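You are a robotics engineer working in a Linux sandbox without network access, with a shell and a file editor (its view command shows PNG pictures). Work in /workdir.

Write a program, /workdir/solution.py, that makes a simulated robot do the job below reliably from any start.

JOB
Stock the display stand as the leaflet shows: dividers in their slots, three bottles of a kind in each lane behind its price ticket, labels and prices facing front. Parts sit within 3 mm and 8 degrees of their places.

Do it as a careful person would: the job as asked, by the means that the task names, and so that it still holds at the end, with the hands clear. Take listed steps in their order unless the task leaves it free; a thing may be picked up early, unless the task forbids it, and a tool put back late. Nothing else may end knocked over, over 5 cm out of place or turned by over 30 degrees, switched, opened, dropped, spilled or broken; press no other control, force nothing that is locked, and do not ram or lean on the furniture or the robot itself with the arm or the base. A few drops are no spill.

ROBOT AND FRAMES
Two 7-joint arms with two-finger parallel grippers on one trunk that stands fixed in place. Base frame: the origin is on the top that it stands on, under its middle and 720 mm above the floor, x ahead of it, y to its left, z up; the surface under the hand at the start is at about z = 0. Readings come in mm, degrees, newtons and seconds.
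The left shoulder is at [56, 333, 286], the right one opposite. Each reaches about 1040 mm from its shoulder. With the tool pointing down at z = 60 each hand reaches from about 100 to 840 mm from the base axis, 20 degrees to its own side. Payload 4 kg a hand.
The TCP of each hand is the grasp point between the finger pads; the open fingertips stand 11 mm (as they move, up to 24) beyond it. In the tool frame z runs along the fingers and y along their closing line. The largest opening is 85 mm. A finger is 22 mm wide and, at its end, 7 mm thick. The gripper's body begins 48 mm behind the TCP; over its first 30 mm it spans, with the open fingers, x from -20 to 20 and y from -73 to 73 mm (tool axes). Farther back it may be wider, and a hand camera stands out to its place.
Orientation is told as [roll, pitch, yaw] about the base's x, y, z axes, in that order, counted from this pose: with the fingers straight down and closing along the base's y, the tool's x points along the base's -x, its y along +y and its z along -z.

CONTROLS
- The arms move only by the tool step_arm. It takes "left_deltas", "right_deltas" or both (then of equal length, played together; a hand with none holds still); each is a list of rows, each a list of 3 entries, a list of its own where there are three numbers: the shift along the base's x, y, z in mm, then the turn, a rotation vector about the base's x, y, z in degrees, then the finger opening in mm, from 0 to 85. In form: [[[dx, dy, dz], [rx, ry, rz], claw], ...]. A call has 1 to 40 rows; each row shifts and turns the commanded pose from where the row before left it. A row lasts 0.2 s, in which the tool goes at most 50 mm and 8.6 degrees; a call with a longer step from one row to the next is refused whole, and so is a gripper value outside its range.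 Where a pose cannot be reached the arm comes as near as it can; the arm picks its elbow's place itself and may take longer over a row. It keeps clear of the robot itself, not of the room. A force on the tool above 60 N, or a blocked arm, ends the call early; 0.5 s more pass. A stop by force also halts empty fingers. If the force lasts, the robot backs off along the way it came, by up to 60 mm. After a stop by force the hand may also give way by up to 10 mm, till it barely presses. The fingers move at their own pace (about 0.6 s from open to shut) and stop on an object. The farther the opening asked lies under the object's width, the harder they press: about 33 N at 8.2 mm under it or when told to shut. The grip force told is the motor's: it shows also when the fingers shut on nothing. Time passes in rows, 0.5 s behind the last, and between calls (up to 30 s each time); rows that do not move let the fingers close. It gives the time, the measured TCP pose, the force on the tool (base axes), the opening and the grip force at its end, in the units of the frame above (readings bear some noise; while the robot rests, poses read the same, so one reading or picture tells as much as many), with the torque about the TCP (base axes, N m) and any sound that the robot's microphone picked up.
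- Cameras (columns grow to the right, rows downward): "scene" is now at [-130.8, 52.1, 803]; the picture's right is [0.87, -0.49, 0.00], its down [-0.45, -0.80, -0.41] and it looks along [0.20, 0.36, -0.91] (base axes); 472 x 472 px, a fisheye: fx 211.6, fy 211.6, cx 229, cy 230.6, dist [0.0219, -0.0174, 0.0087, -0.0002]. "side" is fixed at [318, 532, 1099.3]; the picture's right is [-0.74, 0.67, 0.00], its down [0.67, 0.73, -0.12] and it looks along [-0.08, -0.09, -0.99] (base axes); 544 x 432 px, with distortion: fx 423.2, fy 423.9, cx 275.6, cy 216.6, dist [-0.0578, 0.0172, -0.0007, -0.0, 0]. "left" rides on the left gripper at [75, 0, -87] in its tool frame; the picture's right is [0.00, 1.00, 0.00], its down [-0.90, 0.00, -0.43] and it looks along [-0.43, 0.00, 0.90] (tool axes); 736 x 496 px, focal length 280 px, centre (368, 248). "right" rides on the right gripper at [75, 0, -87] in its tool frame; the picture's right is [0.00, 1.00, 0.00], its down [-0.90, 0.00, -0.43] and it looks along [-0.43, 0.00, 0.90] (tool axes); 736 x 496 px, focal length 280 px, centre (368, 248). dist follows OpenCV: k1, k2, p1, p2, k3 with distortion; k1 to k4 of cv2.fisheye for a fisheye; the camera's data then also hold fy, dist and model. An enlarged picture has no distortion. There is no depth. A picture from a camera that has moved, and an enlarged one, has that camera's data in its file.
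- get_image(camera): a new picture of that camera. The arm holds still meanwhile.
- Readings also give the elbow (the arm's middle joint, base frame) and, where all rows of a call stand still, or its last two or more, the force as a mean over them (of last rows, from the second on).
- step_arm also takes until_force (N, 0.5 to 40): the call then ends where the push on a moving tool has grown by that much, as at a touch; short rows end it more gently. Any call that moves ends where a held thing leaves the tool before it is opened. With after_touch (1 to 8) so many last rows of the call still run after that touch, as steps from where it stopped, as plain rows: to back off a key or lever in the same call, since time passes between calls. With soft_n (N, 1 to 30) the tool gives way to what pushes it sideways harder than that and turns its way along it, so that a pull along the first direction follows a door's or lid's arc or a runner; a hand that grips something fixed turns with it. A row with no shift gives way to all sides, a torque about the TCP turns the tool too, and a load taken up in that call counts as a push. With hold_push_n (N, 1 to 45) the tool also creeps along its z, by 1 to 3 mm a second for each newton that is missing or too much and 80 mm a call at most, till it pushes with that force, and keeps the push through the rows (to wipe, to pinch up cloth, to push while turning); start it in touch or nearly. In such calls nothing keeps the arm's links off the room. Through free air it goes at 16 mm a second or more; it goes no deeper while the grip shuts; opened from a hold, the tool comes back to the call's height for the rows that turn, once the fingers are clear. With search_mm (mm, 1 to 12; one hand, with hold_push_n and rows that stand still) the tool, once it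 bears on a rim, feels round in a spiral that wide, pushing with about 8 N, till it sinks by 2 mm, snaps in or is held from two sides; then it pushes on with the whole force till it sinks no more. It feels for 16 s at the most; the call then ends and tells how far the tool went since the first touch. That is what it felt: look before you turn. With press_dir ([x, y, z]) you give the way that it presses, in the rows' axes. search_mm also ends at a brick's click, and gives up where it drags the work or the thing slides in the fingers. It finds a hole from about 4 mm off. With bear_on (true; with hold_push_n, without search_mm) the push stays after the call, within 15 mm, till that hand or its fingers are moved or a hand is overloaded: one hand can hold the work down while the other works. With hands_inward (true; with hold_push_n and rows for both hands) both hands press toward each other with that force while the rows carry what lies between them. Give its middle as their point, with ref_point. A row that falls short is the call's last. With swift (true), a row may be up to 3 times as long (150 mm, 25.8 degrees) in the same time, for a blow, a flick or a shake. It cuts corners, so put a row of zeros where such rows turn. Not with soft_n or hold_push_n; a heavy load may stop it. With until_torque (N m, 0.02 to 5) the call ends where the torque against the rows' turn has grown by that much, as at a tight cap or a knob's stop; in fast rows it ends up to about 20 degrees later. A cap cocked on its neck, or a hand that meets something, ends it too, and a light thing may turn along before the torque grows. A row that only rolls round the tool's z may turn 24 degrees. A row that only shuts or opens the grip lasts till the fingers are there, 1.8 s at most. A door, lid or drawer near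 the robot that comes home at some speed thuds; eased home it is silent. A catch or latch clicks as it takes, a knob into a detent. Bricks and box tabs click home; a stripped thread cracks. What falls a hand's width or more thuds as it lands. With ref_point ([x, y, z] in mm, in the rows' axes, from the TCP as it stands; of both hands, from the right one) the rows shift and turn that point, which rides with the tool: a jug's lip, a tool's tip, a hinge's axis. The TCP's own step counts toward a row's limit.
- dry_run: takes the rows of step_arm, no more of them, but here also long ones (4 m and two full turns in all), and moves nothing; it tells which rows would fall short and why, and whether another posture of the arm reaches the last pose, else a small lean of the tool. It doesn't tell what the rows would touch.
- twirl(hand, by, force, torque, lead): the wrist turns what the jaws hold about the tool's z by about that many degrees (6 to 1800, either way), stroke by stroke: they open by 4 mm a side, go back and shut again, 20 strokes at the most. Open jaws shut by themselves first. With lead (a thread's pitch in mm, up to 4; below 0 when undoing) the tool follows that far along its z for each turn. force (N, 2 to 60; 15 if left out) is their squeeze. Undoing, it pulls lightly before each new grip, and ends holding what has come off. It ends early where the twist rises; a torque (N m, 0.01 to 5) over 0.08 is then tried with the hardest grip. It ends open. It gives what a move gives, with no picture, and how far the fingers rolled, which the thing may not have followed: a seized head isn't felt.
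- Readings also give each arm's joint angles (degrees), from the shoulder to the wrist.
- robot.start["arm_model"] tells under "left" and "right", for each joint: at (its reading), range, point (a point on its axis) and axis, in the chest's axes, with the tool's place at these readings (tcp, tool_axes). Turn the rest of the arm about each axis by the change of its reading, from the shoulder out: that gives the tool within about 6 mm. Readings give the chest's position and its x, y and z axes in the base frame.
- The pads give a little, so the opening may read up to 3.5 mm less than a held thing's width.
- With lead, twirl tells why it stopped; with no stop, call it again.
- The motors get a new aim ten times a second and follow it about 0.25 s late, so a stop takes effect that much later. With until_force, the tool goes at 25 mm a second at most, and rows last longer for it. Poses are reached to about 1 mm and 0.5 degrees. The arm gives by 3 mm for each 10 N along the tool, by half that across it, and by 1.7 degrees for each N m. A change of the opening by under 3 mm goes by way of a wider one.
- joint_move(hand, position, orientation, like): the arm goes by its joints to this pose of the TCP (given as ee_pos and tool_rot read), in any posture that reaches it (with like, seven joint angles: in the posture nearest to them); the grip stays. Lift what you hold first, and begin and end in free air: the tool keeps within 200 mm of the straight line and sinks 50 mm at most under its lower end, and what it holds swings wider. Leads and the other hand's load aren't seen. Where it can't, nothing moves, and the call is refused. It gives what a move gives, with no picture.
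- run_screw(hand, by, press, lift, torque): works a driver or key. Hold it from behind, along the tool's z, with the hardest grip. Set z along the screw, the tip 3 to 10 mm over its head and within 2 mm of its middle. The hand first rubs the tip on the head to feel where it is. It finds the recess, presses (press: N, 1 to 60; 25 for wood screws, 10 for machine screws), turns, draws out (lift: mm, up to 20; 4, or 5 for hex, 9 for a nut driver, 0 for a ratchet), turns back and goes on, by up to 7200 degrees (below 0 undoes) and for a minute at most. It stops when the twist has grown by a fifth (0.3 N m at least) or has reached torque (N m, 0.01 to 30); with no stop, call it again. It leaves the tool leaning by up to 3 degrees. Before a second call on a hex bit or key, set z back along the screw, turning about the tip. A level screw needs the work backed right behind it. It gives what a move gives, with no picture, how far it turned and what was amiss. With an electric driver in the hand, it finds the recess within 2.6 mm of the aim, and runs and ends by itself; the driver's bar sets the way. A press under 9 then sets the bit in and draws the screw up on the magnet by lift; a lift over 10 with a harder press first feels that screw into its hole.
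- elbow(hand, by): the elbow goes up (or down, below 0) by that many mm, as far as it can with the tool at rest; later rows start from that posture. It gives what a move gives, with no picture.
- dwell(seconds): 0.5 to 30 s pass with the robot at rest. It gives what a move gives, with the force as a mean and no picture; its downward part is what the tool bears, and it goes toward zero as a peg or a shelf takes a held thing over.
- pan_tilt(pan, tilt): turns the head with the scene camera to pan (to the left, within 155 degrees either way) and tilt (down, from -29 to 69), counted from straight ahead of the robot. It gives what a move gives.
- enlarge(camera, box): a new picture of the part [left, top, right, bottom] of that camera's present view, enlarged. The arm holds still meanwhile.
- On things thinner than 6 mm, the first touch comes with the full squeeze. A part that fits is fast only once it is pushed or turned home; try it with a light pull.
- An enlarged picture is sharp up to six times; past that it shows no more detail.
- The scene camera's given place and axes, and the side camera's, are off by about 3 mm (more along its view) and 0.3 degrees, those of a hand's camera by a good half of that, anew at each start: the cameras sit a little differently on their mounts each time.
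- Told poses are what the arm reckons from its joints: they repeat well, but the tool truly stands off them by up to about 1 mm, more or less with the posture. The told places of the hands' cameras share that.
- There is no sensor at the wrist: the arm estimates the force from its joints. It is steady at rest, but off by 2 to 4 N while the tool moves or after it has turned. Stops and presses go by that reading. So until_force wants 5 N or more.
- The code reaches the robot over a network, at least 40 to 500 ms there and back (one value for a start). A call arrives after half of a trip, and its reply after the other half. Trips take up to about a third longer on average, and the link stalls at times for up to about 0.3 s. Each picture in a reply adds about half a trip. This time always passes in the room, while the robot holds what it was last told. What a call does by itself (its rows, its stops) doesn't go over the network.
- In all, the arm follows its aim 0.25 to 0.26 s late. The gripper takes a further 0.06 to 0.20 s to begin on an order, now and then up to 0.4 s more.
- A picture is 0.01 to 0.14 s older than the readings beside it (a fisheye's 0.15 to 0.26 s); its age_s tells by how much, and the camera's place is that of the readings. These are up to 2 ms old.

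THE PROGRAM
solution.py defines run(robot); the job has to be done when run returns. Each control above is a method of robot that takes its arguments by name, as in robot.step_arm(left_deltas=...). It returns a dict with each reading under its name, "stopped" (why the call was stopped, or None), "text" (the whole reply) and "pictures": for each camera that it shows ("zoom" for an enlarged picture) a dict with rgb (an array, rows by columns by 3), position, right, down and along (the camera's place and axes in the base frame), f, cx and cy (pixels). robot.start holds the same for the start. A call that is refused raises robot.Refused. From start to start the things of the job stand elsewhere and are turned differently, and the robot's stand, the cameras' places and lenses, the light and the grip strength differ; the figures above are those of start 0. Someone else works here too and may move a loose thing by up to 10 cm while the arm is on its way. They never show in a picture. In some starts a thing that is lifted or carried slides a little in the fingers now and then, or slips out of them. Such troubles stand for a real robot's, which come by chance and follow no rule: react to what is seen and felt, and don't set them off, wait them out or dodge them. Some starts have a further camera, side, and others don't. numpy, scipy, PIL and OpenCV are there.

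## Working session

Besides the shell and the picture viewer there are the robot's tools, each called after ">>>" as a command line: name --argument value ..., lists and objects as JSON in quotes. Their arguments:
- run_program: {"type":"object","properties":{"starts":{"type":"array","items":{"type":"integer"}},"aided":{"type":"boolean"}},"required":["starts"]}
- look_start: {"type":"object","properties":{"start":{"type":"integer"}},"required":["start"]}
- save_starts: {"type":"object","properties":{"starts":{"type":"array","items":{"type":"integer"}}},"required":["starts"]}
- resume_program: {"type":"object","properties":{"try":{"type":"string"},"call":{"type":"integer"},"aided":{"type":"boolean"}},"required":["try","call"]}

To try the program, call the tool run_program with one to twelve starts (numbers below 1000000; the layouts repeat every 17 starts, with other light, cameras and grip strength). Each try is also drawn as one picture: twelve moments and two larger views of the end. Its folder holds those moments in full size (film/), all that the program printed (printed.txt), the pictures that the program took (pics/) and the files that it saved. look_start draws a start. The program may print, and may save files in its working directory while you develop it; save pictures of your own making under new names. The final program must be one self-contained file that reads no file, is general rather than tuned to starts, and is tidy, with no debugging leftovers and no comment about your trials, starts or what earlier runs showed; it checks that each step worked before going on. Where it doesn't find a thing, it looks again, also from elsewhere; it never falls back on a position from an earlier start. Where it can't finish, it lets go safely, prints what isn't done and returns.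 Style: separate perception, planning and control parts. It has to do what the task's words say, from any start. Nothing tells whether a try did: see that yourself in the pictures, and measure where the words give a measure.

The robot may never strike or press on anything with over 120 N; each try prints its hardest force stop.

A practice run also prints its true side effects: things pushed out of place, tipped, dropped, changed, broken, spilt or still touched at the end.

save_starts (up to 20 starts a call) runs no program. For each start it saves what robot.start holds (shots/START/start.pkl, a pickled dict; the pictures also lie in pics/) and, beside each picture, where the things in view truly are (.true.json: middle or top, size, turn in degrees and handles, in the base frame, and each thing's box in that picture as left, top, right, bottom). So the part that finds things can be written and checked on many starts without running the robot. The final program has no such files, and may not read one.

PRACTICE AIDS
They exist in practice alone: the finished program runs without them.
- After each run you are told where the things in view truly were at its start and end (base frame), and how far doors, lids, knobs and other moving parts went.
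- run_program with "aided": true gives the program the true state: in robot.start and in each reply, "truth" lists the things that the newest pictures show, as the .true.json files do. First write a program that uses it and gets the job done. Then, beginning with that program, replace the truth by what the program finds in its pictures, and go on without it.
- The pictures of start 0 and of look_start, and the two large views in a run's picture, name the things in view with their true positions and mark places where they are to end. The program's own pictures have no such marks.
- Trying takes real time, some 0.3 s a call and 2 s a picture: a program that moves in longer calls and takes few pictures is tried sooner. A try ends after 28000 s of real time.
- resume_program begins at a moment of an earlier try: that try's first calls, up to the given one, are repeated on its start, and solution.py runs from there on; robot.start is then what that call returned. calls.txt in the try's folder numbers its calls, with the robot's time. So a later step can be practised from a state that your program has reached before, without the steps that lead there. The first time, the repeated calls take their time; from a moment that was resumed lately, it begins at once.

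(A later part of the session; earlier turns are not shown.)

```bash
cd /workdir && cat src/32_grasps.py src/34_planner.py
```

```text
CAMERA_AND_WRIST = [block((55, 100), (-22, 22), (-125, -75)), block((35, 80), (-48, 48), (-180, -110)),
                    block((-54, -30), (-17, 17), (-123, -83)), cylinder(45, -350, -92, 8)]


def hand_solids(opening):
    return gripper_solids(opening) + CAMERA_AND_WRIST


@functools.lru_cache(None)
def hand_points(opening):
    """Points all over the gripper, its camera and the wrist, in the tool frame."""
    return np.vstack([solid.edge_points(10)[0] for solid in gripper_solids(opening)]
                     + [solid.edge_points(25)[0] for solid in CAMERA_AND_WRIST]
                     + [solid.corners for solid in hand_solids(opening)])


def clearance(poses, points, solids, enough=20.0):
    """For each pose of the tool, the room that its points keep from the solids."""
    points = moved_by_each(np.asarray(poses), points)
    room, low, high = np.full(points.shape[:2], enough), points.min((0, 1)) - enough, points.max((0, 1)) + enough
    for solid in solids:
        first, last = solid.corners.min(0), solid.corners.max(0)
        if (first < high).all() and (last > low).all():
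            near = ((points > first - enough) & (points < last + enough)).all(-1)
            room[near] = np.minimum(room[near], solid.distance(points[near]))
    return room.min(1)


def roomiest(poses, points, solids, enough=20.0):
    """The index of the first of some tool poses that has enough room, or else of the one with the most."""
    return clearance(poses, points, solids, enough).argmax()


@dataclass(eq=False)
class Grasp:
    """The tool's pose in a part's frame, the part's width there, and the opening to come and go with.

    With a final grasp the part can be set into the stand. Over the length "wedge" the fingertips
    may brush what stands beside the part.
    """
    pose: np.ndarray
    width: float
    opening: float
    cost: float
    final: bool = False
    wedge: float = 0.0

    @property
    def fingers(self):
        return self.width, self.opening, self.wedge

    @property
    def points(self):
        return closing_points(*self.fingers)


@functools.lru_cache(None)
def closing_points(width, opening, wedge):
    """The open hand and the shut fingers, whose very tips may touch what a part lies on."""
    shut = hand_points(width)
    return np.vstack([hand_points(opening), shut[shut[:, 2] > -20] - 3 * Z]) - wedge * Z


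def pinch(point, yaw, lean, depth, width):
    """The tool leaning about its closing line, its pads on a point and reaching depth below it."""
    beyond = (depth - 11 * abs(np.sin(np.radians(lean)))) / np.cos(np.radians(lean))
    return upright(*point, yaw) @ turn(Y * lean) @ TOOL_DOWN @ shift(z=beyond - fingertip(width))


def cap_grasps(bottle):
    width, cap = round(2 * bottle.cap_radius), Z * (bottle.height - 9)
    return [Grasp(pinch(cap, yaw, lean, 10 + abs(lean) / 15, width), width, width + 8, abs(lean), True)
            for yaw in range(0, 360, 15) for lean in range(-60, 61, 15)]


def side_grasps(bottle):
    """A lying bottle held across its body or cap: fully, by the fingertips, or, in a lane, by its upper side."""
    rings = [(bottle.radius, height) for height in (20, 40, bottle.label[1] - 6)]
    rings.append((bottle.cap_radius, bottle.height - 9))
    grasps = []
    for (radius, height), yaw, half in itertools.product(rings, range(0, 360, 15), (0, 180)):
        width, chord = round(2 * radius), round(2 * np.sqrt(radius**2 - 12**2))
        ways = [(lean, depth, width, width + spare, cost + abs(lean), 0)
                for depth, spare, cost in ((8, 8, 110), (1, 4, 170)) for lean in (-20, 0, 20)]
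        ways.append((0, -12, chord - 2, min(chord + 4, 47.5), 250, 9))
        for lean, depth, width, opening, cost, wedge in ways:
            pose = upright(0, 0, height, yaw) @ turn(Y * (90 + lean)) @ pinch(0 * Z, half, 0, depth, width)
            grasps.append(Grasp(pose, width, opening, cost + abs(height - 50) / 5, wedge=wedge))
    return grasps


def face_grasps(plate):
    """A plate pinched between its faces: over its top edge, or else over one of the others."""
    offsets, depth, most = ((0, -12, 12, -30, 30, -55, 55), 13, 40) if plate is DIVIDER else ((0,), 9, 60)
    grasps = []
    for x, yaw, lean in itertools.product(offsets, (0, 180), range(-most, most + 1, 10)):
        pose = pinch((x, 0, plate.height - depth), yaw, lean, depth + abs(lean) / 15, plate.thickness)
        corner = moved(inverse(pose), (np.sign(pose[0, 0]) * plate.length / 2, 0, plate.height)) - CAMERA
        end_in_sight = -0.55 < corner[0] / corner[2] < 0.2
        grasps.append(Grasp(pose, plate.thickness, 14, abs(lean) + abs(x) / 2 + 30 * (not end_in_sight), True))
    for roll, yaw, lean in itertools.product((-90, 90, 180), (0, 180), (-30, 0, 30)):
        edge = (plate.height if roll == 180 else plate.length) / 2
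        pose = shift(z=plate.height / 2) @ turn(Y * roll) @ pinch(Z * (edge - 8), yaw, lean, 8, plate.thickness)
        grasps.append(Grasp(pose, plate.thickness, 14, 20 + abs(lean) / 2 + edge / 3, False))
    return grasps


def edge_grasps(plate):
    """A plate held between two opposite edges: as it lies flat, or a ticket as it stands."""
    ways = ([(x, 0, plate.height) for x in (0, -25, 25, -60, 60)] if plate is DIVIDER
            else [(0, 0, plate.height), (0, 90, plate.length)])
    middle, depth = shift(z=plate.height / 2), plate.thickness / 2 + 1.3
    grasps = [Grasp(middle @ turn(X * side) @ pinch(X * x, yaw + half, lean, depth, width),
                    width, width + 18, 30 + 2 * abs(lean) + abs(x) / 2, False)
              for x, yaw, width in ways for side in (-90, 90) for half in (0, 180) for lean in (-20, 0, 20)]
    if plate is TICKET:
        grasps += [Grasp(pinch(Z * (plate.height - 12), yaw, lean, 12, plate.length), plate.length, plate.length + 12,
                         10 + abs(lean) / 3, False) for yaw in (-90, 90) for lean in range(-60, 61, 15)]
    return grasps


@functools.lru_cache(None)
def grasps_of(shape):
    kinds = (cap_grasps, side_grasps) if isinstance(shape, BottleShape) else (face_grasps, edge_grasps)
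    return [grasp for kind in kinds for grasp in kind(shape)]


@functools.lru_cache(None)
def handover_costs(plate):
    """What it costs to pass a plate from each grasp (rows) to each grasp of the other hand (columns)."""
    grasps = grasps_of(plate)
    takers = np.array([grasp.pose for grasp in grasps if grasp.width == plate.thickness])
    costs = np.full((len(grasps), len(grasps)), np.inf)
    for row, giver in zip(costs, grasps):
        angles = angle_between(giver.pose[:3, 2], takers[:, :3, 2])
        apart = np.flatnonzero((angles > 55) & (angles < 125))
        if len(apart):
            solids = hand_solids(giver.width) + gripper_solids(giver.opening)
            room = clearance(inverse(giver.pose) @ takers[apart], hand_points(24), solids)
            row[apart] = np.where(room > 3, 150 + 4 * (20 - room) + abs(angles[apart] - 95), np.inf)
    return costs + [grasp.cost for grasp in grasps]


class Load:
    """A part in a hand: its pose in the tool frame, as gripped and as last seen, and where it could be put back."""

    def __init__(self, part, grasp, pose, origin=None):
        self.part, self.grasp, self.origin = part, grasp, origin
        self.gripped = self.pose = pose

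    @property
    def points(self):
        return np.vstack([hand_points(self.grasp.width), moved(self.pose, self.part.shape.skin)])


ABOVE_BOTTLES = 138.0
HOVER = 45.0

# How to take a part. The pose is the one it is to have in the stand's frame, or None if it needs regrasping first.
Choice = collections.namedtuple("Choice", "arm part grasp pose")


def towards(azimuth, tilt):
    """The direction that is tilted from straight up toward an azimuth."""
    return (turn(Z * azimuth) @ turn(Y * tilt))[:3, 2]


def slant_costs(tools):
    """The cost of tool poses for slanting so much that the wrist comes low."""
    slant = angle_between(tools[:, :3, 2], -Z)
    return np.where(slant < 68, 2 * np.maximum(slant - 50, 0), np.inf)


class Planner:
    """Chooses arms, grasps, views and routes, and learns to shun poses that have failed."""

    def __init__(self, arms):
        self.arms, self.scene, self.failures = arms, None, []
        self.body = [MAST] + [cylinder(50, 0, 700).at(shift(*arm.reach.shoulder[:2])) for arm in arms]
        self.random = np.random.default_rng(0)

    def other(self, arm):
        return self.arms[arm is self.arms[0]]

    def things(self, arm, without=None):
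        """What may be in an arm's way or sight: the known things, and the other hand if that offers a part."""
        other = self.other(arm)
        offering = [solid.at(other.pose) for solid in hand_solids(other.opening)] if other.load else []
        return offering + (self.scene.solids(without) if self.scene else [])

    def shun(self, arm, tool):
        self.failures.append((arm, tool))

    def _strain(self, arm, tools):
        """The cost of tool poses for joints near their ends and for earlier failures; endless out of reach."""
        margin = arm.reach.margin(tools)
        costs = np.where(margin > -4, np.maximum(20 - margin, 0) + 8 * np.maximum(3 - margin, 0), np.inf)
        for failed in (tool for who, tool in self.failures if who is arm):
            unlikeness = np.linalg.norm((tools - failed)[:, :3] * [1.6, 1.6, 1.6, 0.02], axis=(1, 2))
            costs += 100 * np.maximum(1 - unlikeness, 0)
        return costs

    def _crowding(self, tools, points, solids, wanted):
        """The cost of tool poses for having less room than wanted; endless where the hand would touch."""
        clutter = self.scene.clutter
        room = clearance(tools, points, solids + self.body + [TABLE] + ([clutter.wall] if clutter else []), wanted)
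        unknown = clutter.room(moved_by_each(tools, points[::5])).min(1) if clutter else 20
        return np.where(room > 1.2, 25 * (1 - room / wanted) + 2 * np.clip(20 - unknown, 0, 40), np.inf)

    def route(self, arm, goal, load, start=None):
        """Three legs, up, across and down: as low as clears everything, and round the robot's body."""
        start, last_joint = (arm.pose, arm.last_joint) if start is None else (start, None)
        points = load.points if load else hand_points(WIDE_OPEN)
        things = self.things(arm, load.part if load else None) + [TABLE]
        lowest = max(min(start[2, 3], goal[2, 3]), 0 if load else ABOVE_BOTTLES + fingertip(0))
        options = []
        for height in np.arange(lowest, max(lowest + 150, 340), 12):
            path = arm.reach.swing(raised(start, height), raised(goal, height), last_joint)
            bow = np.sin(np.linspace(0, np.pi, len(path))) ** 0.7
            for _ in range(6):
                room = clearance(path, points[::3], self.body, 45.0)
                if room.min() > min(room[0], room[-1]) - 0.5:
                    break
                path[1:-1, 0, 3] += 25 * bow[1:-1]
            options.append((clearance(path, points, things, 14.0).min(), path))
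            if options[-1][0] >= 14:
                break
        path = max(options, key=lambda option: option[0])[1]
        return list(path[:1]), list(path[1:]), [goal]

    def sight_lines(self, arm, part):
        """The slanting directions from which a part is seen best."""
        lines = np.array([towards(azimuth, 38) for azimuth in range(0, 360, 20)])
        points, things = moved(part.pose, part.shape.core), self.things(arm, part)
        worth = np.array([1 - hidden(things, part.middle + 270 * line, points).mean() for line in lines])
        if not part.is_bottle:
            worth *= np.minimum(abs(lines @ part.pose[:3, 1]), 0.45)
        return lines[worth >= 0.8 * worth.max()]

    def viewpoints(self, arm, points, lines, distance, near):
        """Tool poses, best first, that show the points from one of some directions and are turned like a near one."""
        tilts = grid(range(-40, 41, 20), range(-40, 41, 20), [0])
        turns = [turn(tilt) @ turn(Z * yaw) for yaw in range(0, 360, 20) for tilt in tilts]
        sights = unit(np.array([(-0.15, 0, 1), (-0.45, 0, 1), (-0.8, 0, 1), (-0.2, -0.5, 1), (-0.2, 0.5, 1)]))
        tools, sights = np.repeat(turns @ near, len(sights), axis=0), np.tile(sights, (len(turns), 1))
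        tools[:, :3, 3] = points.mean(0) - dot(tools[:, :3, :3], (CAMERA + distance * sights)[:, None])
        shown = arm.lens.shows(moved_by_each(inverse(tools), points).reshape(-1, 3)).reshape(len(tools), -1)
        costs = (self._strain(arm, tools) + 100 * (1 - shown.mean(1)) + 0.15 * angle_between(tools[:, :3, 2], -Z)
                 + 1.5 * angle_between(-dot(tools[:, :3, :3], sights[:, None])[:, None], lines).min(1)
                 + 0.06 * abs(arm.reach.spin(tools) - arm.reach.spin(near))
                 + np.maximum(ABOVE_BOTTLES + fingertip(0) - tools[:, 2, 3], 0))
        best = np.argsort(costs)[:200]
        costs = costs[best] + self._crowding(tools[best], hand_points(WIDE_OPEN), self.things(arm), 50.0)
        return tools[best[np.argsort(costs)][np.sort(costs) < np.inf]]

    def _handling_costs(self, arm, part, pose):
        """The cost of holding a part at a pose with each grasp, and of lifting it clear from there."""
        grasps = grasps_of(part.shape)
        tools = pose @ np.array([grasp.pose for grasp in grasps])
        lifted = shift(z=ABOVE_BOTTLES if part.is_bottle else 100) @ tools
        costs = np.maximum(self._strain(arm, tools), self._strain(arm, lifted)) + slant_costs(tools)
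        for fingers in {grasp.fingers for grasp in grasps}:
            chosen = (costs < np.inf) & [grasp.fingers == fingers for grasp in grasps]
            if chosen.any():
                costs[chosen] += self._crowding(tools[chosen], closing_points(*fingers), self.scene.solids(part), 8.0)
        return costs

    def placings(self, arm, part, place):
        """For each grasp, the cost of setting a part into a place, and the part's pose there in the stand's frame."""
        grasps = grasps_of(part.shape)
        if not part.is_like(place) or (part.is_bottle and part.tilt > 20) or self.scene.is_blocked(place, part):
            return np.full(len(grasps), np.inf), None
        costs = np.array([self._handling_costs(arm, part, self.scene.stand @ pose) for pose in place.twins])
        return np.where([grasp.final for grasp in grasps], costs.min(0), np.inf), np.array(place.twins)[costs.argmin(0)]

    def _onward_costs(self, part, direct):
        """For each arm and grasp, the cost of bringing a part to its place when it may be regrasped:
        a bottle is stood on the table for that, and a plate goes from hand to hand."""
        if part.is_bottle:
            return {arm: np.minimum(direct[arm], 200) for arm in self.arms}
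        costs = direct
        for _ in range(3):
            costs = {arm: np.minimum(direct[arm], (handover_costs(part.shape) + costs[self.other(arm)]).min(1))
                     for arm in self.arms}
        return costs

    def choose(self, parts, place, active):
        """The best choice for filling a place with one of some parts, or None."""
        options = []
        for part in parts:
            grasps = grasps_of(part.shape)
            taking = {arm: self._handling_costs(arm, part, part.pose) + [grasp.cost for grasp in grasps]
                      + 15 * (arm is not active) for arm in self.arms}
            placing = {arm: self.placings(arm, part, place) for arm in self.arms}
            onward = direct = {arm: placing[arm][0] for arm in self.arms}
            if min((taking[arm] + direct[arm]).min() for arm in self.arms) > 180:
                onward = self._onward_costs(part, direct)
            for arm in self.arms:
                best = np.argmin(taking[arm] + onward[arm])
                pose = placing[arm][1][best] if onward[arm][best] == direct[arm][best] < np.inf else None
                options.append((taking[arm][best] + onward[arm][best], Choice(arm, part, grasps[best], pose)))
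        cost, choice = min(options, key=lambda option: option[0], default=(np.inf, None))
        return choice if cost < np.inf else None

    def handover(self, giver, place):
        """The grasp with which the other hand should take a held plate, and the plate's pose for that, or None."""
        taker, part, grasps = self.other(giver), giver.load.part, grasps_of(giver.load.part.shape)
        onward = self._onward_costs(part, {arm: self.placings(arm, part, place)[0] for arm in self.arms})
        costs = handover_costs(part.shape)[grasps.index(giver.load.grasp)] + onward[taker]
        poses = np.tile(np.eye(4), (30000, 1, 1))
        poses[:, :3, :3] = Rotation.from_quat(self.random.normal(size=(len(poses), 4))).as_matrix()
        poses[:, :3, 3] = self.random.uniform((280, -100, 240), (440, 100, 330), (len(poses), 3))
        for grasp in (grasps[index] for index in np.argsort(costs)[:8] if costs[index] < np.inf):
            strain = 0
            for arm, tools in ((giver, poses @ inverse(giver.load.pose)), (taker, poses @ grasp.pose)):
                strain += self._strain(arm, tools) + self._strain(arm, tools @ shift(z=-2 * HOVER))
                strain += angle_between(tools[:, :3, 2], np.array([0.2, -arm.outward, -1]))
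            if strain.min() < 160:
                return grasp, poses[strain.argmin()]
        return None

    def _free_spots(self, radius):
        """Spots of the table with nothing within a radius, those near the stand first."""
        spots, solids = self.scene.clutter.bare_spots(50), self.scene.solids() + self.body
        spots = spots[np.min([solid.distance(spots + 10 * Z) for solid in solids], axis=0) > radius]
        return spots[np.argsort(np.linalg.norm(spots - self.scene.stand[:3, 3], axis=1))[:900:3]]

    def _is_easy_to_take(self, part, pose):
        useful = [grasp.final or not part.is_bottle for grasp in grasps_of(part.shape)]
        return any(self._handling_costs(arm, part, pose)[useful].min() < 18 for arm in self.arms)

    def resting_pose(self, arm):
        """A pose for a held part on a bare spot of the table near the stand, upright if the hold allows it, or None."""
        load, shape, yaws = arm.load, arm.load.part.shape, range(0, 360, 30)
        postures = [np.eye(4), lying(shape, -load.pose[2, :3])]
        postures += [] if load.part.is_bottle else [on_edge(shape, roll) for roll in (180, 90, -90)]
        for posture in postures:
            spots = self._free_spots(np.linalg.norm(moved(posture, shape.corners)[:, :2], axis=1).max() + 35)
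            poses = np.reshape([upright(*spot, yaw) for spot in spots for yaw in yaws], (-1, 4, 4)) @ posture
            tools = poses @ inverse(load.pose)
            costs = (self._strain(arm, tools) + self._strain(arm, shift(z=ABOVE_BOTTLES) @ tools) + slant_costs(tools)
                     + 0.1 * np.linalg.norm((poses - self.scene.stand)[:, :3, 3], axis=1))
            for column in self.body:
                costs += np.maximum(270 - np.linalg.norm(poses[:, :2, 3] - column.middle[:2], axis=1), 0)
            for index in (index for index in np.argsort(costs)[:400] if costs[index] < np.inf):
                if (self._crowding(tools[[index]], load.grasp.points, self.scene.solids(), 15.0)[0] < 20
                        and self._is_easy_to_take(load.part, poses[index])):
                    return poses[index]
        return None
```

```bash
cd /workdir && cat src/40_control.py src/42_hands.py
```

```text
# ======================================================================================
# Control: moving the arms, and the steps of handling a part
# ======================================================================================

class Setback(Exception):
    """A step did not work out; the job looks again and plans anew."""


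class Arm:
    """One arm with its gripper and camera. All moves start from the measured pose."""

    def __init__(self, robot, side):
        self.robot, self.side = robot, side
        model = robot.start["arm_model"][side]
        self.reach = Reach(np.add(robot.start["chest position"], [*model["point"][0][:2], model["point"][1][2]]))
        self.outward = np.sign(self.reach.shoulder[1])
        self._bearing_sign = np.sign(model["axis"][0][2])
        self._spin_sign = np.sign(np.dot(model["axis"][6], model["tool_axes"][2]))
        self._read(robot.start)
        self.claw, self.load = WIDE_OPEN, None
        self.calibration = Calibration(np.eye(4), np.full(3, 200.0))
        self.lens = Lens(self.look())

    def _read(self, reply):
        self.pose = shift(*reply[f"{self.side}_ee_pos"])
        self.pose[:3, :3] = Rotation.from_euler("xyz", reply[f"{self.side}_tool_rot"], degrees=True).as_matrix()
        self.pose = self.pose @ TOOL_DOWN
        joints = reply[f"{self.side}_joint angles"]
        self.twist, self.last_joint = abs(joints[2]), self._spin_sign * joints[6]
        self.opening = float(np.clip(reply[f"{self.side}_width"], 0, WIDE_OPEN))
        return reply

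    def look(self, points=None):
        """A new picture, enlarged on some points if they are given."""
        if points is None:
            picture = self.robot.get_image(camera=self.side)["pictures"][self.side]
        else:
            box = self.lens.box(moved(inverse(self.pose), points))
            picture = self.robot.enlarge(camera=self.side, box=box)["pictures"]["zoom"]
        return View(picture, self.pose, self.opening, self.calibration)

    def _rows(self, legs, stride, twist=8.0):
        """Rows along legs, each a list of poses, with even steps inside each leg."""
        rows, here = [], self.pose
        for leg in legs:
            poses = [here, *leg]
            efforts = [max(gap(a, b) / stride, np.linalg.norm(turn_between(a, b)) / twist, 1e-6)
                       for a, b in zip(poses, poses[1:])]
            progress = np.r_[0, np.cumsum(efforts)]
            for mark in np.linspace(0, progress[-1], int(np.ceil(progress[-1])) + 1)[1:]:
                i = min(np.searchsorted(progress, mark), len(efforts)) - 1
                share, (a, b) = (mark - progress[i]) / efforts[i], poses[i:i + 2]
                there = turn(share * turn_between(a, b)) @ a
                there[:3, 3] = a[:3, 3] + share * (b - a)[:3, 3]
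                rows.append(np.round([(there - here)[:3, 3], turn_between(here, there)], 3).tolist() + [self.claw])
                here = there
        return rows

    def _step(self, rows, **limits):
        reply = self._read(self.robot.step_arm(**{f"{self.side}_deltas": rows}, **limits))
        if self.load and ("left the tool" in (reply["stopped"] or "") or not self.holds(self.load.grasp.width)):
            name, self.load = self.load.part.name, None
            raise Setback(f"the {name} slipped out of the {self.side} hand")
        return reply

    def holds(self, width):
        return max(width - 5, width / 2) < self.opening < width + 3

    def follow(self, *legs, stride=40.0, **limits):
        """Moves along the legs; returns why it ended early, or None."""
        rows = self._rows(legs, stride)
        for first in range(0, len(rows), 40):
            reply = self._step(rows[first:first + 40], **limits)
            if reply["stopped"]:
                return reply["stopped"]
        goal = legs[-1][-1]
        return "out of reach" if gap(self.pose, goal) > 6 or np.linalg.norm(turn_between(self.pose, goal)) > 4 else None

    def move(self, *legs, **settings):
        trouble = self.follow(*legs, **settings)
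        if trouble:
            raise Setback(f"the {self.side} arm stopped: {trouble}")

    def creep(self, goal, stride=5.0):
        """Goes slowly toward a goal till it is there or touches something; returns the mm that are left."""
        for _ in range(6):
            before = self.pose
            stopped = self.follow([goal], stride=stride, until_force=7)
            if not stopped or min(gap(self.pose, before), gap(self.pose, goal)) < 1.5:
                break
        return gap(self.pose, goal)

    def can_follow(self, *legs):
        """Asks the robot, without moving, whether it could go along the legs."""
        ever_fewer_rows = (self._rows(legs, 40.0 * k, 10.0 * k) for k in itertools.count(1))
        rows = next(rows for rows in ever_fewer_rows if len(rows) <= 40)
        try:
            return "every row is in reach" in self.robot.dry_run(**{f"{self.side}_deltas": rows})["text"]
        except self.robot.Refused:
            return False

    def grip(self, claw):
        self.claw = float(claw)
        self.follow([self.pose])

    def ease_open(self, claw):
        """Opens step by step, so that no pad drags the part along."""
        for step in np.minimum([self.opening + 1.2, self.opening + 4.3, claw], min(claw, WIDE_OPEN)):
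            if step != self.claw:
                self.grip(step)

    def reposture(self, station):
        """Goes by its joints to a station, with the elbow straight above the arm."""
        bearing, spin = self.reach.bearing(station), self.reach.spin(station)
        like = [self._bearing_sign * bearing, 15, 0, 80, 0, 85, self._spin_sign * spin]
        orientation = Rotation.from_matrix((station @ TOOL_DOWN)[:3, :3]).as_euler("xyz", degrees=True)
        try:
            self._read(self.robot.joint_move(hand=self.side, position=station[:3, 3].tolist(),
                                             orientation=orientation.tolist(), like=[float(angle) for angle in like]))
        except self.robot.Refused:
            self.move(self.reach.swing(self.pose, station, self.last_joint))
        if gap(self.pose, station) > 10:
            raise Setback(f"the {self.side} arm did not get to its station")


class Hands:
    """The steps that the two arms can take. One arm works while the other waits at its side."""

    RING_RADIUS, RING_HEIGHT = 420.0, 380.0
    # The height at which a part enters its place, and for each try: how far to the right and to the
    # back it is aimed, and how far above the floor it may stop and still be let go.
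    INSERTIONS = {
        DIVIDER: (22, [(0, 0.8, 2.5), (0, 1.8, 2.5), (1.2, 1.5, 6), (-1.2, 1.5, 6), (0, 2.8, 6.5), (0, 0, 11)]),
        TICKET: (13, [(0, 0, 3.5), (0, 0, 6.5), (1.5, 0.8, 6.5), (-1.5, -0.8, 6.5),
                      (1.5, -0.8, 6.5), (-1.5, 0.8, 6.5)]),
        BottleShape: (22, [(0, 0, 4), (0, 0, 4), (0, 1.5, 6), (0, -1.5, 8)])}

    def __init__(self, planner):
        self.planner, self.active = planner, None

    @property
    def scene(self):
        return self.planner.scene

    def _station(self, arm, bearing, spin):
        """A pose high above everything, on a ring round the arm's base."""
        return arm.reach.station(bearing, self.RING_RADIUS, self.RING_HEIGHT, np.clip(spin, -150, 150))

    def travel(self, arm, goal, down=True):
        """Goes to a goal or to a pose straight above it; it feels its way wherever it sinks among things."""
        up, across, _ = self.planner.route(arm, goal, arm.load)
        trouble = arm.follow(up, across)
        if not trouble and down and gap(across[-1], goal) > 1 and arm.creep(goal) > 4:
            trouble = "something is in the way"
        if trouble:
            self.planner.shun(arm, goal)
            raise Setback(f"the {arm.side} arm stopped: {trouble}")

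    def rise(self, arm):
        """Brings an empty hand up from among the things; where the robot is in its way, it goes forward first."""
        for detour in ((0, 0, 0), (50, 0, 15), (0, 0, 80), (80, 0, 0)):
            if arm.pose[2, 3] > self.RING_HEIGHT - 70:
                break
            start = shift(*detour) @ arm.pose
            above = self._station(arm, arm.reach.bearing(start), arm.last_joint)
            arm.follow([start], *self.planner.route(arm, above, None, start)[:2])
        if arm.pose[2, 3] < 250:
            raise Setback(f"the {arm.side} arm cannot rise")

    def _swing_round(self, arm, bearing, spin):
        self.rise(arm)
        arm.reposture(self._station(arm, bearing, spin))

    def park(self, arm):
        if abs(arm.reach.bearing(arm.pose) - 90 * arm.outward) > 5 or arm.pose[2, 3] < self.RING_HEIGHT - 10:
            self._swing_round(arm, 90 * arm.outward, np.clip(arm.last_joint, -90, 90))

    def face(self, arm, tool):
        """Brings an arm into a fresh posture near a pose, if it is far from it or has wound itself up."""
        bearing = arm.outward * np.clip(arm.outward * arm.reach.bearing(tool), -50, 90)
        if abs(bearing - arm.reach.bearing(arm.pose)) > 80 or arm.twist > 55:
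            self._swing_round(arm, bearing, arm.reach.spin(tool))

    def call(self, arm, tool):
        """Makes an arm the working one, about to go to a pose."""
        self.park(self.planner.other(arm))
        self.face(arm, tool)
        self.active = arm

    def look_from(self, arm, bearing, radius, spin):
        """A whole view from high up; the bearing counts toward the arm's own side."""
        station = arm.reach.station(bearing * arm.outward, radius, self.RING_HEIGHT, spin)
        self.call(arm, station)
        arm.claw = WIDE_OPEN
        self.travel(arm, station)
        return arm.look()

    def look_at(self, arm, shape, pose, lines, distance, near):
        """An enlarged view of a thing from one of some directions."""
        arm.claw = WIDE_OPEN
        for _ in range(8):
            for tool in self.planner.viewpoints(arm, moved(pose, shape.extent), lines, distance, near)[:1]:
                if arm.can_follow(*self.planner.route(arm, tool, None)):
                    self.travel(arm, tool)
                    return arm.look(moved(pose, shape.corners))
                self.planner.shun(arm, tool)
        raise Setback(f"the {arm.side} arm finds no place to look from")

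    def look_at_stand(self, arm, directions):
        """Views of the stand from (azimuth, tilt) directions, where azimuth 0 is its front."""
        stand = self.scene.stand
        over = self._station(arm, heading(stand[:3, 3] - arm.reach.shoulder), 0)
        self.call(arm, over)
        return [self.look_at(arm, STAND, stand, [towards(heading(-stand[:3, 1]) + azimuth, tilt)], 310,
                             over @ turn(Z * arm.last_joint)) for azimuth, tilt in directions]

    def examine(self, arm, part, near):
        """Measures a part and reads its label, from as many sides as that takes; returns the views."""
        views, lines, others = [], self.planner.sight_lines(arm, part), self.planner.things(arm, part)
        placed = part.clarity > CLEAR and part not in self.scene.loose()
        while len(lines) and len(views) < 3:
            views.append(self.look_at(arm, part.shape, part.pose, lines, 270, near))
            if not measure(part, views, others, 10):
                self.scene.refuted.append(part.at(part.pose))
                raise Setback(f"the {part.name} is not where it was")
            labelled = part.is_bottle and part.tilt < 20
            if labelled and not placed:
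                find_front(part, views, others)
            if (part.clarity > CLEAR or not labelled) and (part.stands or len(views) > 1):
                break
            lines = lines[angle_between(lines, views[-1].eye - part.middle) > 35]
        return views

    def _approach(self, arm, tool):
        """Where a hand begins to move straight in on a grasp; farther out if the other hand offers the part."""
        return tool @ shift(z=-HOVER * (2 if self.planner.other(arm).load else 1))

    def can_take(self, arm, part, grasp, goal):
        """Whether the robot confirms the way to a grasp and, if a goal is given, on to there."""
        tool = part.pose @ grasp.pose
        legs = [*self.planner.route(arm, self._approach(arm, tool), None), [tool]]
        arm.claw = grasp.opening + 6.0
        possible = arm.can_follow(*legs)
        if possible and goal is not None:
            start, tool, load = tool, goal @ grasp.pose, Load(part, grasp, inverse(grasp.pose))
            possible = arm.can_follow(*legs, *self.planner.route(arm, tool, load, start))
        if not possible:
            self.planner.shun(arm, tool)
        return possible

    def take(self, arm, part, grasp, views):
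        """Measures a part once more from right above it, and grips it."""
        others = self.planner.things(arm, part)
        room = clearance([part.pose @ grasp.pose], grasp.points, others + self.planner.body + [TABLE])[0]
        arm.claw = float(min(grasp.opening + 2 * np.clip(room - 4, 0, 7), WIDE_OPEN))
        self.travel(arm, self._approach(arm, part.pose @ grasp.pose))
        if self.planner.other(arm).load:
            arm.creep(part.pose @ grasp.pose @ shift(z=-HOVER))
        if not measure(part, [arm.look()] + ([] if part.is_bottle and part.stands else views), others, 6):
            raise Setback(f"the {part.name} is not where it was")
        tool = self.scene.centred_in_lane(part.pose @ grasp.pose) if grasp.wedge else part.pose @ grasp.pose
        arm.move([tool @ shift(z=-30)])
        short = arm.creep(tool)
        if short < 3.5:
            arm.grip(0)
        if short >= 3.5 or not arm.holds(grasp.width):
            self.planner.shun(arm, tool)
            self.let_go(arm, max(arm.opening + 6, grasp.opening))
            raise Setback(f"the {arm.side} hand did not get hold of the {part.name}")
        self.scene.parts.remove(part)
        origin = part.pose if part.stands and part.pose[2, 3] < 20 and not self.scene.over_stand(part.middle) else None
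        arm.load = Load(part, grasp, between_pads(inverse(arm.pose) @ tool) @ inverse(grasp.pose), origin)

    def lift(self, arm):
        arm.move([shift(z=25) @ arm.pose], stride=8)

    def _check_load(self, arm):
        """Brings the held part's pose in the hand up to date; returns a whole view."""
        load, view = arm.load, arm.look()
        if load.grasp.final and load.part.is_bottle:
            bottle = load.part.at(arm.pose @ load.pose)
            load.pose = inverse(arm.pose) @ see_held_bottle(bottle, view, self.scene.solids())
        elif load.grasp.final:
            plate, corners = load.part.at(arm.pose @ load.gripped), load.part.shape.corners
            near_end = moved(plate.pose, corners[corners[:, 0] * load.gripped[0, 0] > 0])
            load.pose = inverse(arm.pose) @ see_held_plate(plate, arm.look(near_end))
        return view

    def let_go(self, arm, opening):
        arm.load = None
        arm.ease_open(opening)
        arm.follow([arm.pose @ shift(z=-HOVER)], stride=12)

    def _release(self, arm, pose):
        load, arm.load = arm.load, None
        part = load.part.at(pose)
        self.scene.parts.append(part)
        if part.is_bottle and part.stands:
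            self._true_up(arm, load, part)
        self.let_go(arm, load.grasp.opening)

    def _true_up(self, arm, load, bottle):
        """Opens the hand and looks at the bottle. If that has gone aside, it is gripped again and shifted back."""
        for limit in (1.5, 1.8, 2.2) if self.scene.over_stand(bottle.middle) else (3.0, 3.0):
            arm.ease_open(load.grasp.opening)
            seen = see_released_bottle(bottle, arm.look(), self.scene.solids(bottle))
            if gap(seen, bottle.pose) < limit:
                break
            arm.grip(0)
            if not arm.holds(load.grasp.width):
                break
            in_hand = between_pads(inverse(arm.pose) @ seen @ inverse(load.pose)) @ load.pose
            self._shuffle(arm, bottle.pose @ inverse(in_hand))

    @staticmethod
    def _shuffle(arm, tool):
        """Moves a held bottle a little, barely lifting it."""
        arm.move([shift(z=1.5) @ tool], stride=1.5)
        arm.creep(shift(z=-0.3) @ tool, stride=1.0)

    def adjust(self, arm, bottle, grasp, goal):
        """Shifts and turns a standing bottle by as much as it was seen to be off a nearby pose."""
        correction = inverse(bottle.pose) @ goal
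        self.take(arm, bottle, grasp, [])
        self._shuffle(arm, bottle.pose @ correction @ inverse(arm.load.pose))
        self._release(arm, bottle.pose @ correction)

    def insert(self, arm, pose):
        """Sets the held part into the stand, at a pose in the stand's frame."""
        load = arm.load
        entry, tries = self.INSERTIONS.get(load.part.shape, self.INSERTIONS[BottleShape])

        def aim(height, right=0.0, back=0.0):
            return self.scene.stand @ shift(right, back, height) @ pose @ inverse(load.pose)

        def freest(height, backs, enough):
            return backs[roomiest([aim(height, back=back) for back in backs], load.points, self.scene.solids(), enough)]

        def check():
            view = self._check_load(arm)
            if not self.scene.measure_stand(view, load.part.at(arm.pose @ load.pose).solids):
                raise Setback("the stand is not where it was")

        self.travel(arm, aim(entry + 32), down=False)
        check()
        above = aim(entry + 12, back=freest(entry + 12, (0, -2, 2, -4, 4), 4.5))
        arm.move([raised(above, arm.pose[2, 3])])
        arm.creep(above)
        yielding = freest(8, (0, -0.5, 0.5, -1, 1), 1.2) if load.part.is_bottle else 0
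        for right, back, allowance in tries:
            check()
            arm.creep(aim(entry + 3, right, back + yielding))
            arm.creep(aim(-0.7, right, back + yielding), stride=2)
            if arm.pose[2, 3] - aim(0)[2, 3] < allowance:
                return self._release(arm, self.scene.stand @ shift(y=yielding) @ pose)
            arm.move([shift(z=12) @ arm.pose], stride=8)
        self.planner.shun(arm, aim(0))
        raise Setback(f"the {load.part.name} does not go into its place")

    def set_down(self, arm, pose=None):
        """Puts the held part down at a pose, or else on a bare spot of the table."""
        self._check_load(arm)
        for _ in range(10):
            pose = self.planner.resting_pose(arm) if pose is None else pose
            if pose is None:
                break
            tool = pose @ inverse(arm.load.pose)
            if arm.can_follow(*self.planner.route(arm, tool, arm.load)):
                self.travel(arm, shift(z=25) @ tool)
                arm.creep(shift(z=-2) @ tool, stride=2)
                return self._release(arm, pose)
            self.planner.shun(arm, tool)
            pose = None
        raise Setback(f"there is no spot for the {arm.load.part.name}")

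    def hand_over(self, giver, place):
        """Passes the held plate to the other hand, and returns that one's arm."""
        taker, part, meeting = self.planner.other(giver), giver.load.part, self.planner.handover(giver, place)
        if meeting is None:
            raise Setback(f"there is no way to pass the {part.name} on")
        grasp, pose = meeting
        self.travel(giver, pose @ inverse(giver.load.pose))
        part.pose = giver.pose @ giver.load.pose
        self.scene.parts.append(part)
        self._swing_round(taker, 20 * taker.outward, taker.reach.spin(pose @ grasp.pose))
        views = self.examine(taker, part, pose @ grasp.pose)
        giver.load.gripped = giver.load.pose = inverse(giver.pose) @ part.pose
        if not self.can_take(taker, part, grasp, None):
            self.scene.parts.remove(part)
            self.park(taker)
            return giver
        self.take(taker, part, grasp, views)
        self.let_go(giver, giver.load.grasp.opening)
        giver.follow([giver.pose @ shift(z=-HOVER)])
        self.travel(giver, self._station(giver, 20 * giver.outward, giver.last_joint))
        self.park(giver)
        self.active = taker
        return taker


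def between_pads(offset):
    """What is left of a part's offset from its grasp once the pads have centred it."""
    return shift(offset[0, 3], 0, offset[2, 3]) @ turn(Y * turn_between(np.eye(4), offset)[1])
```

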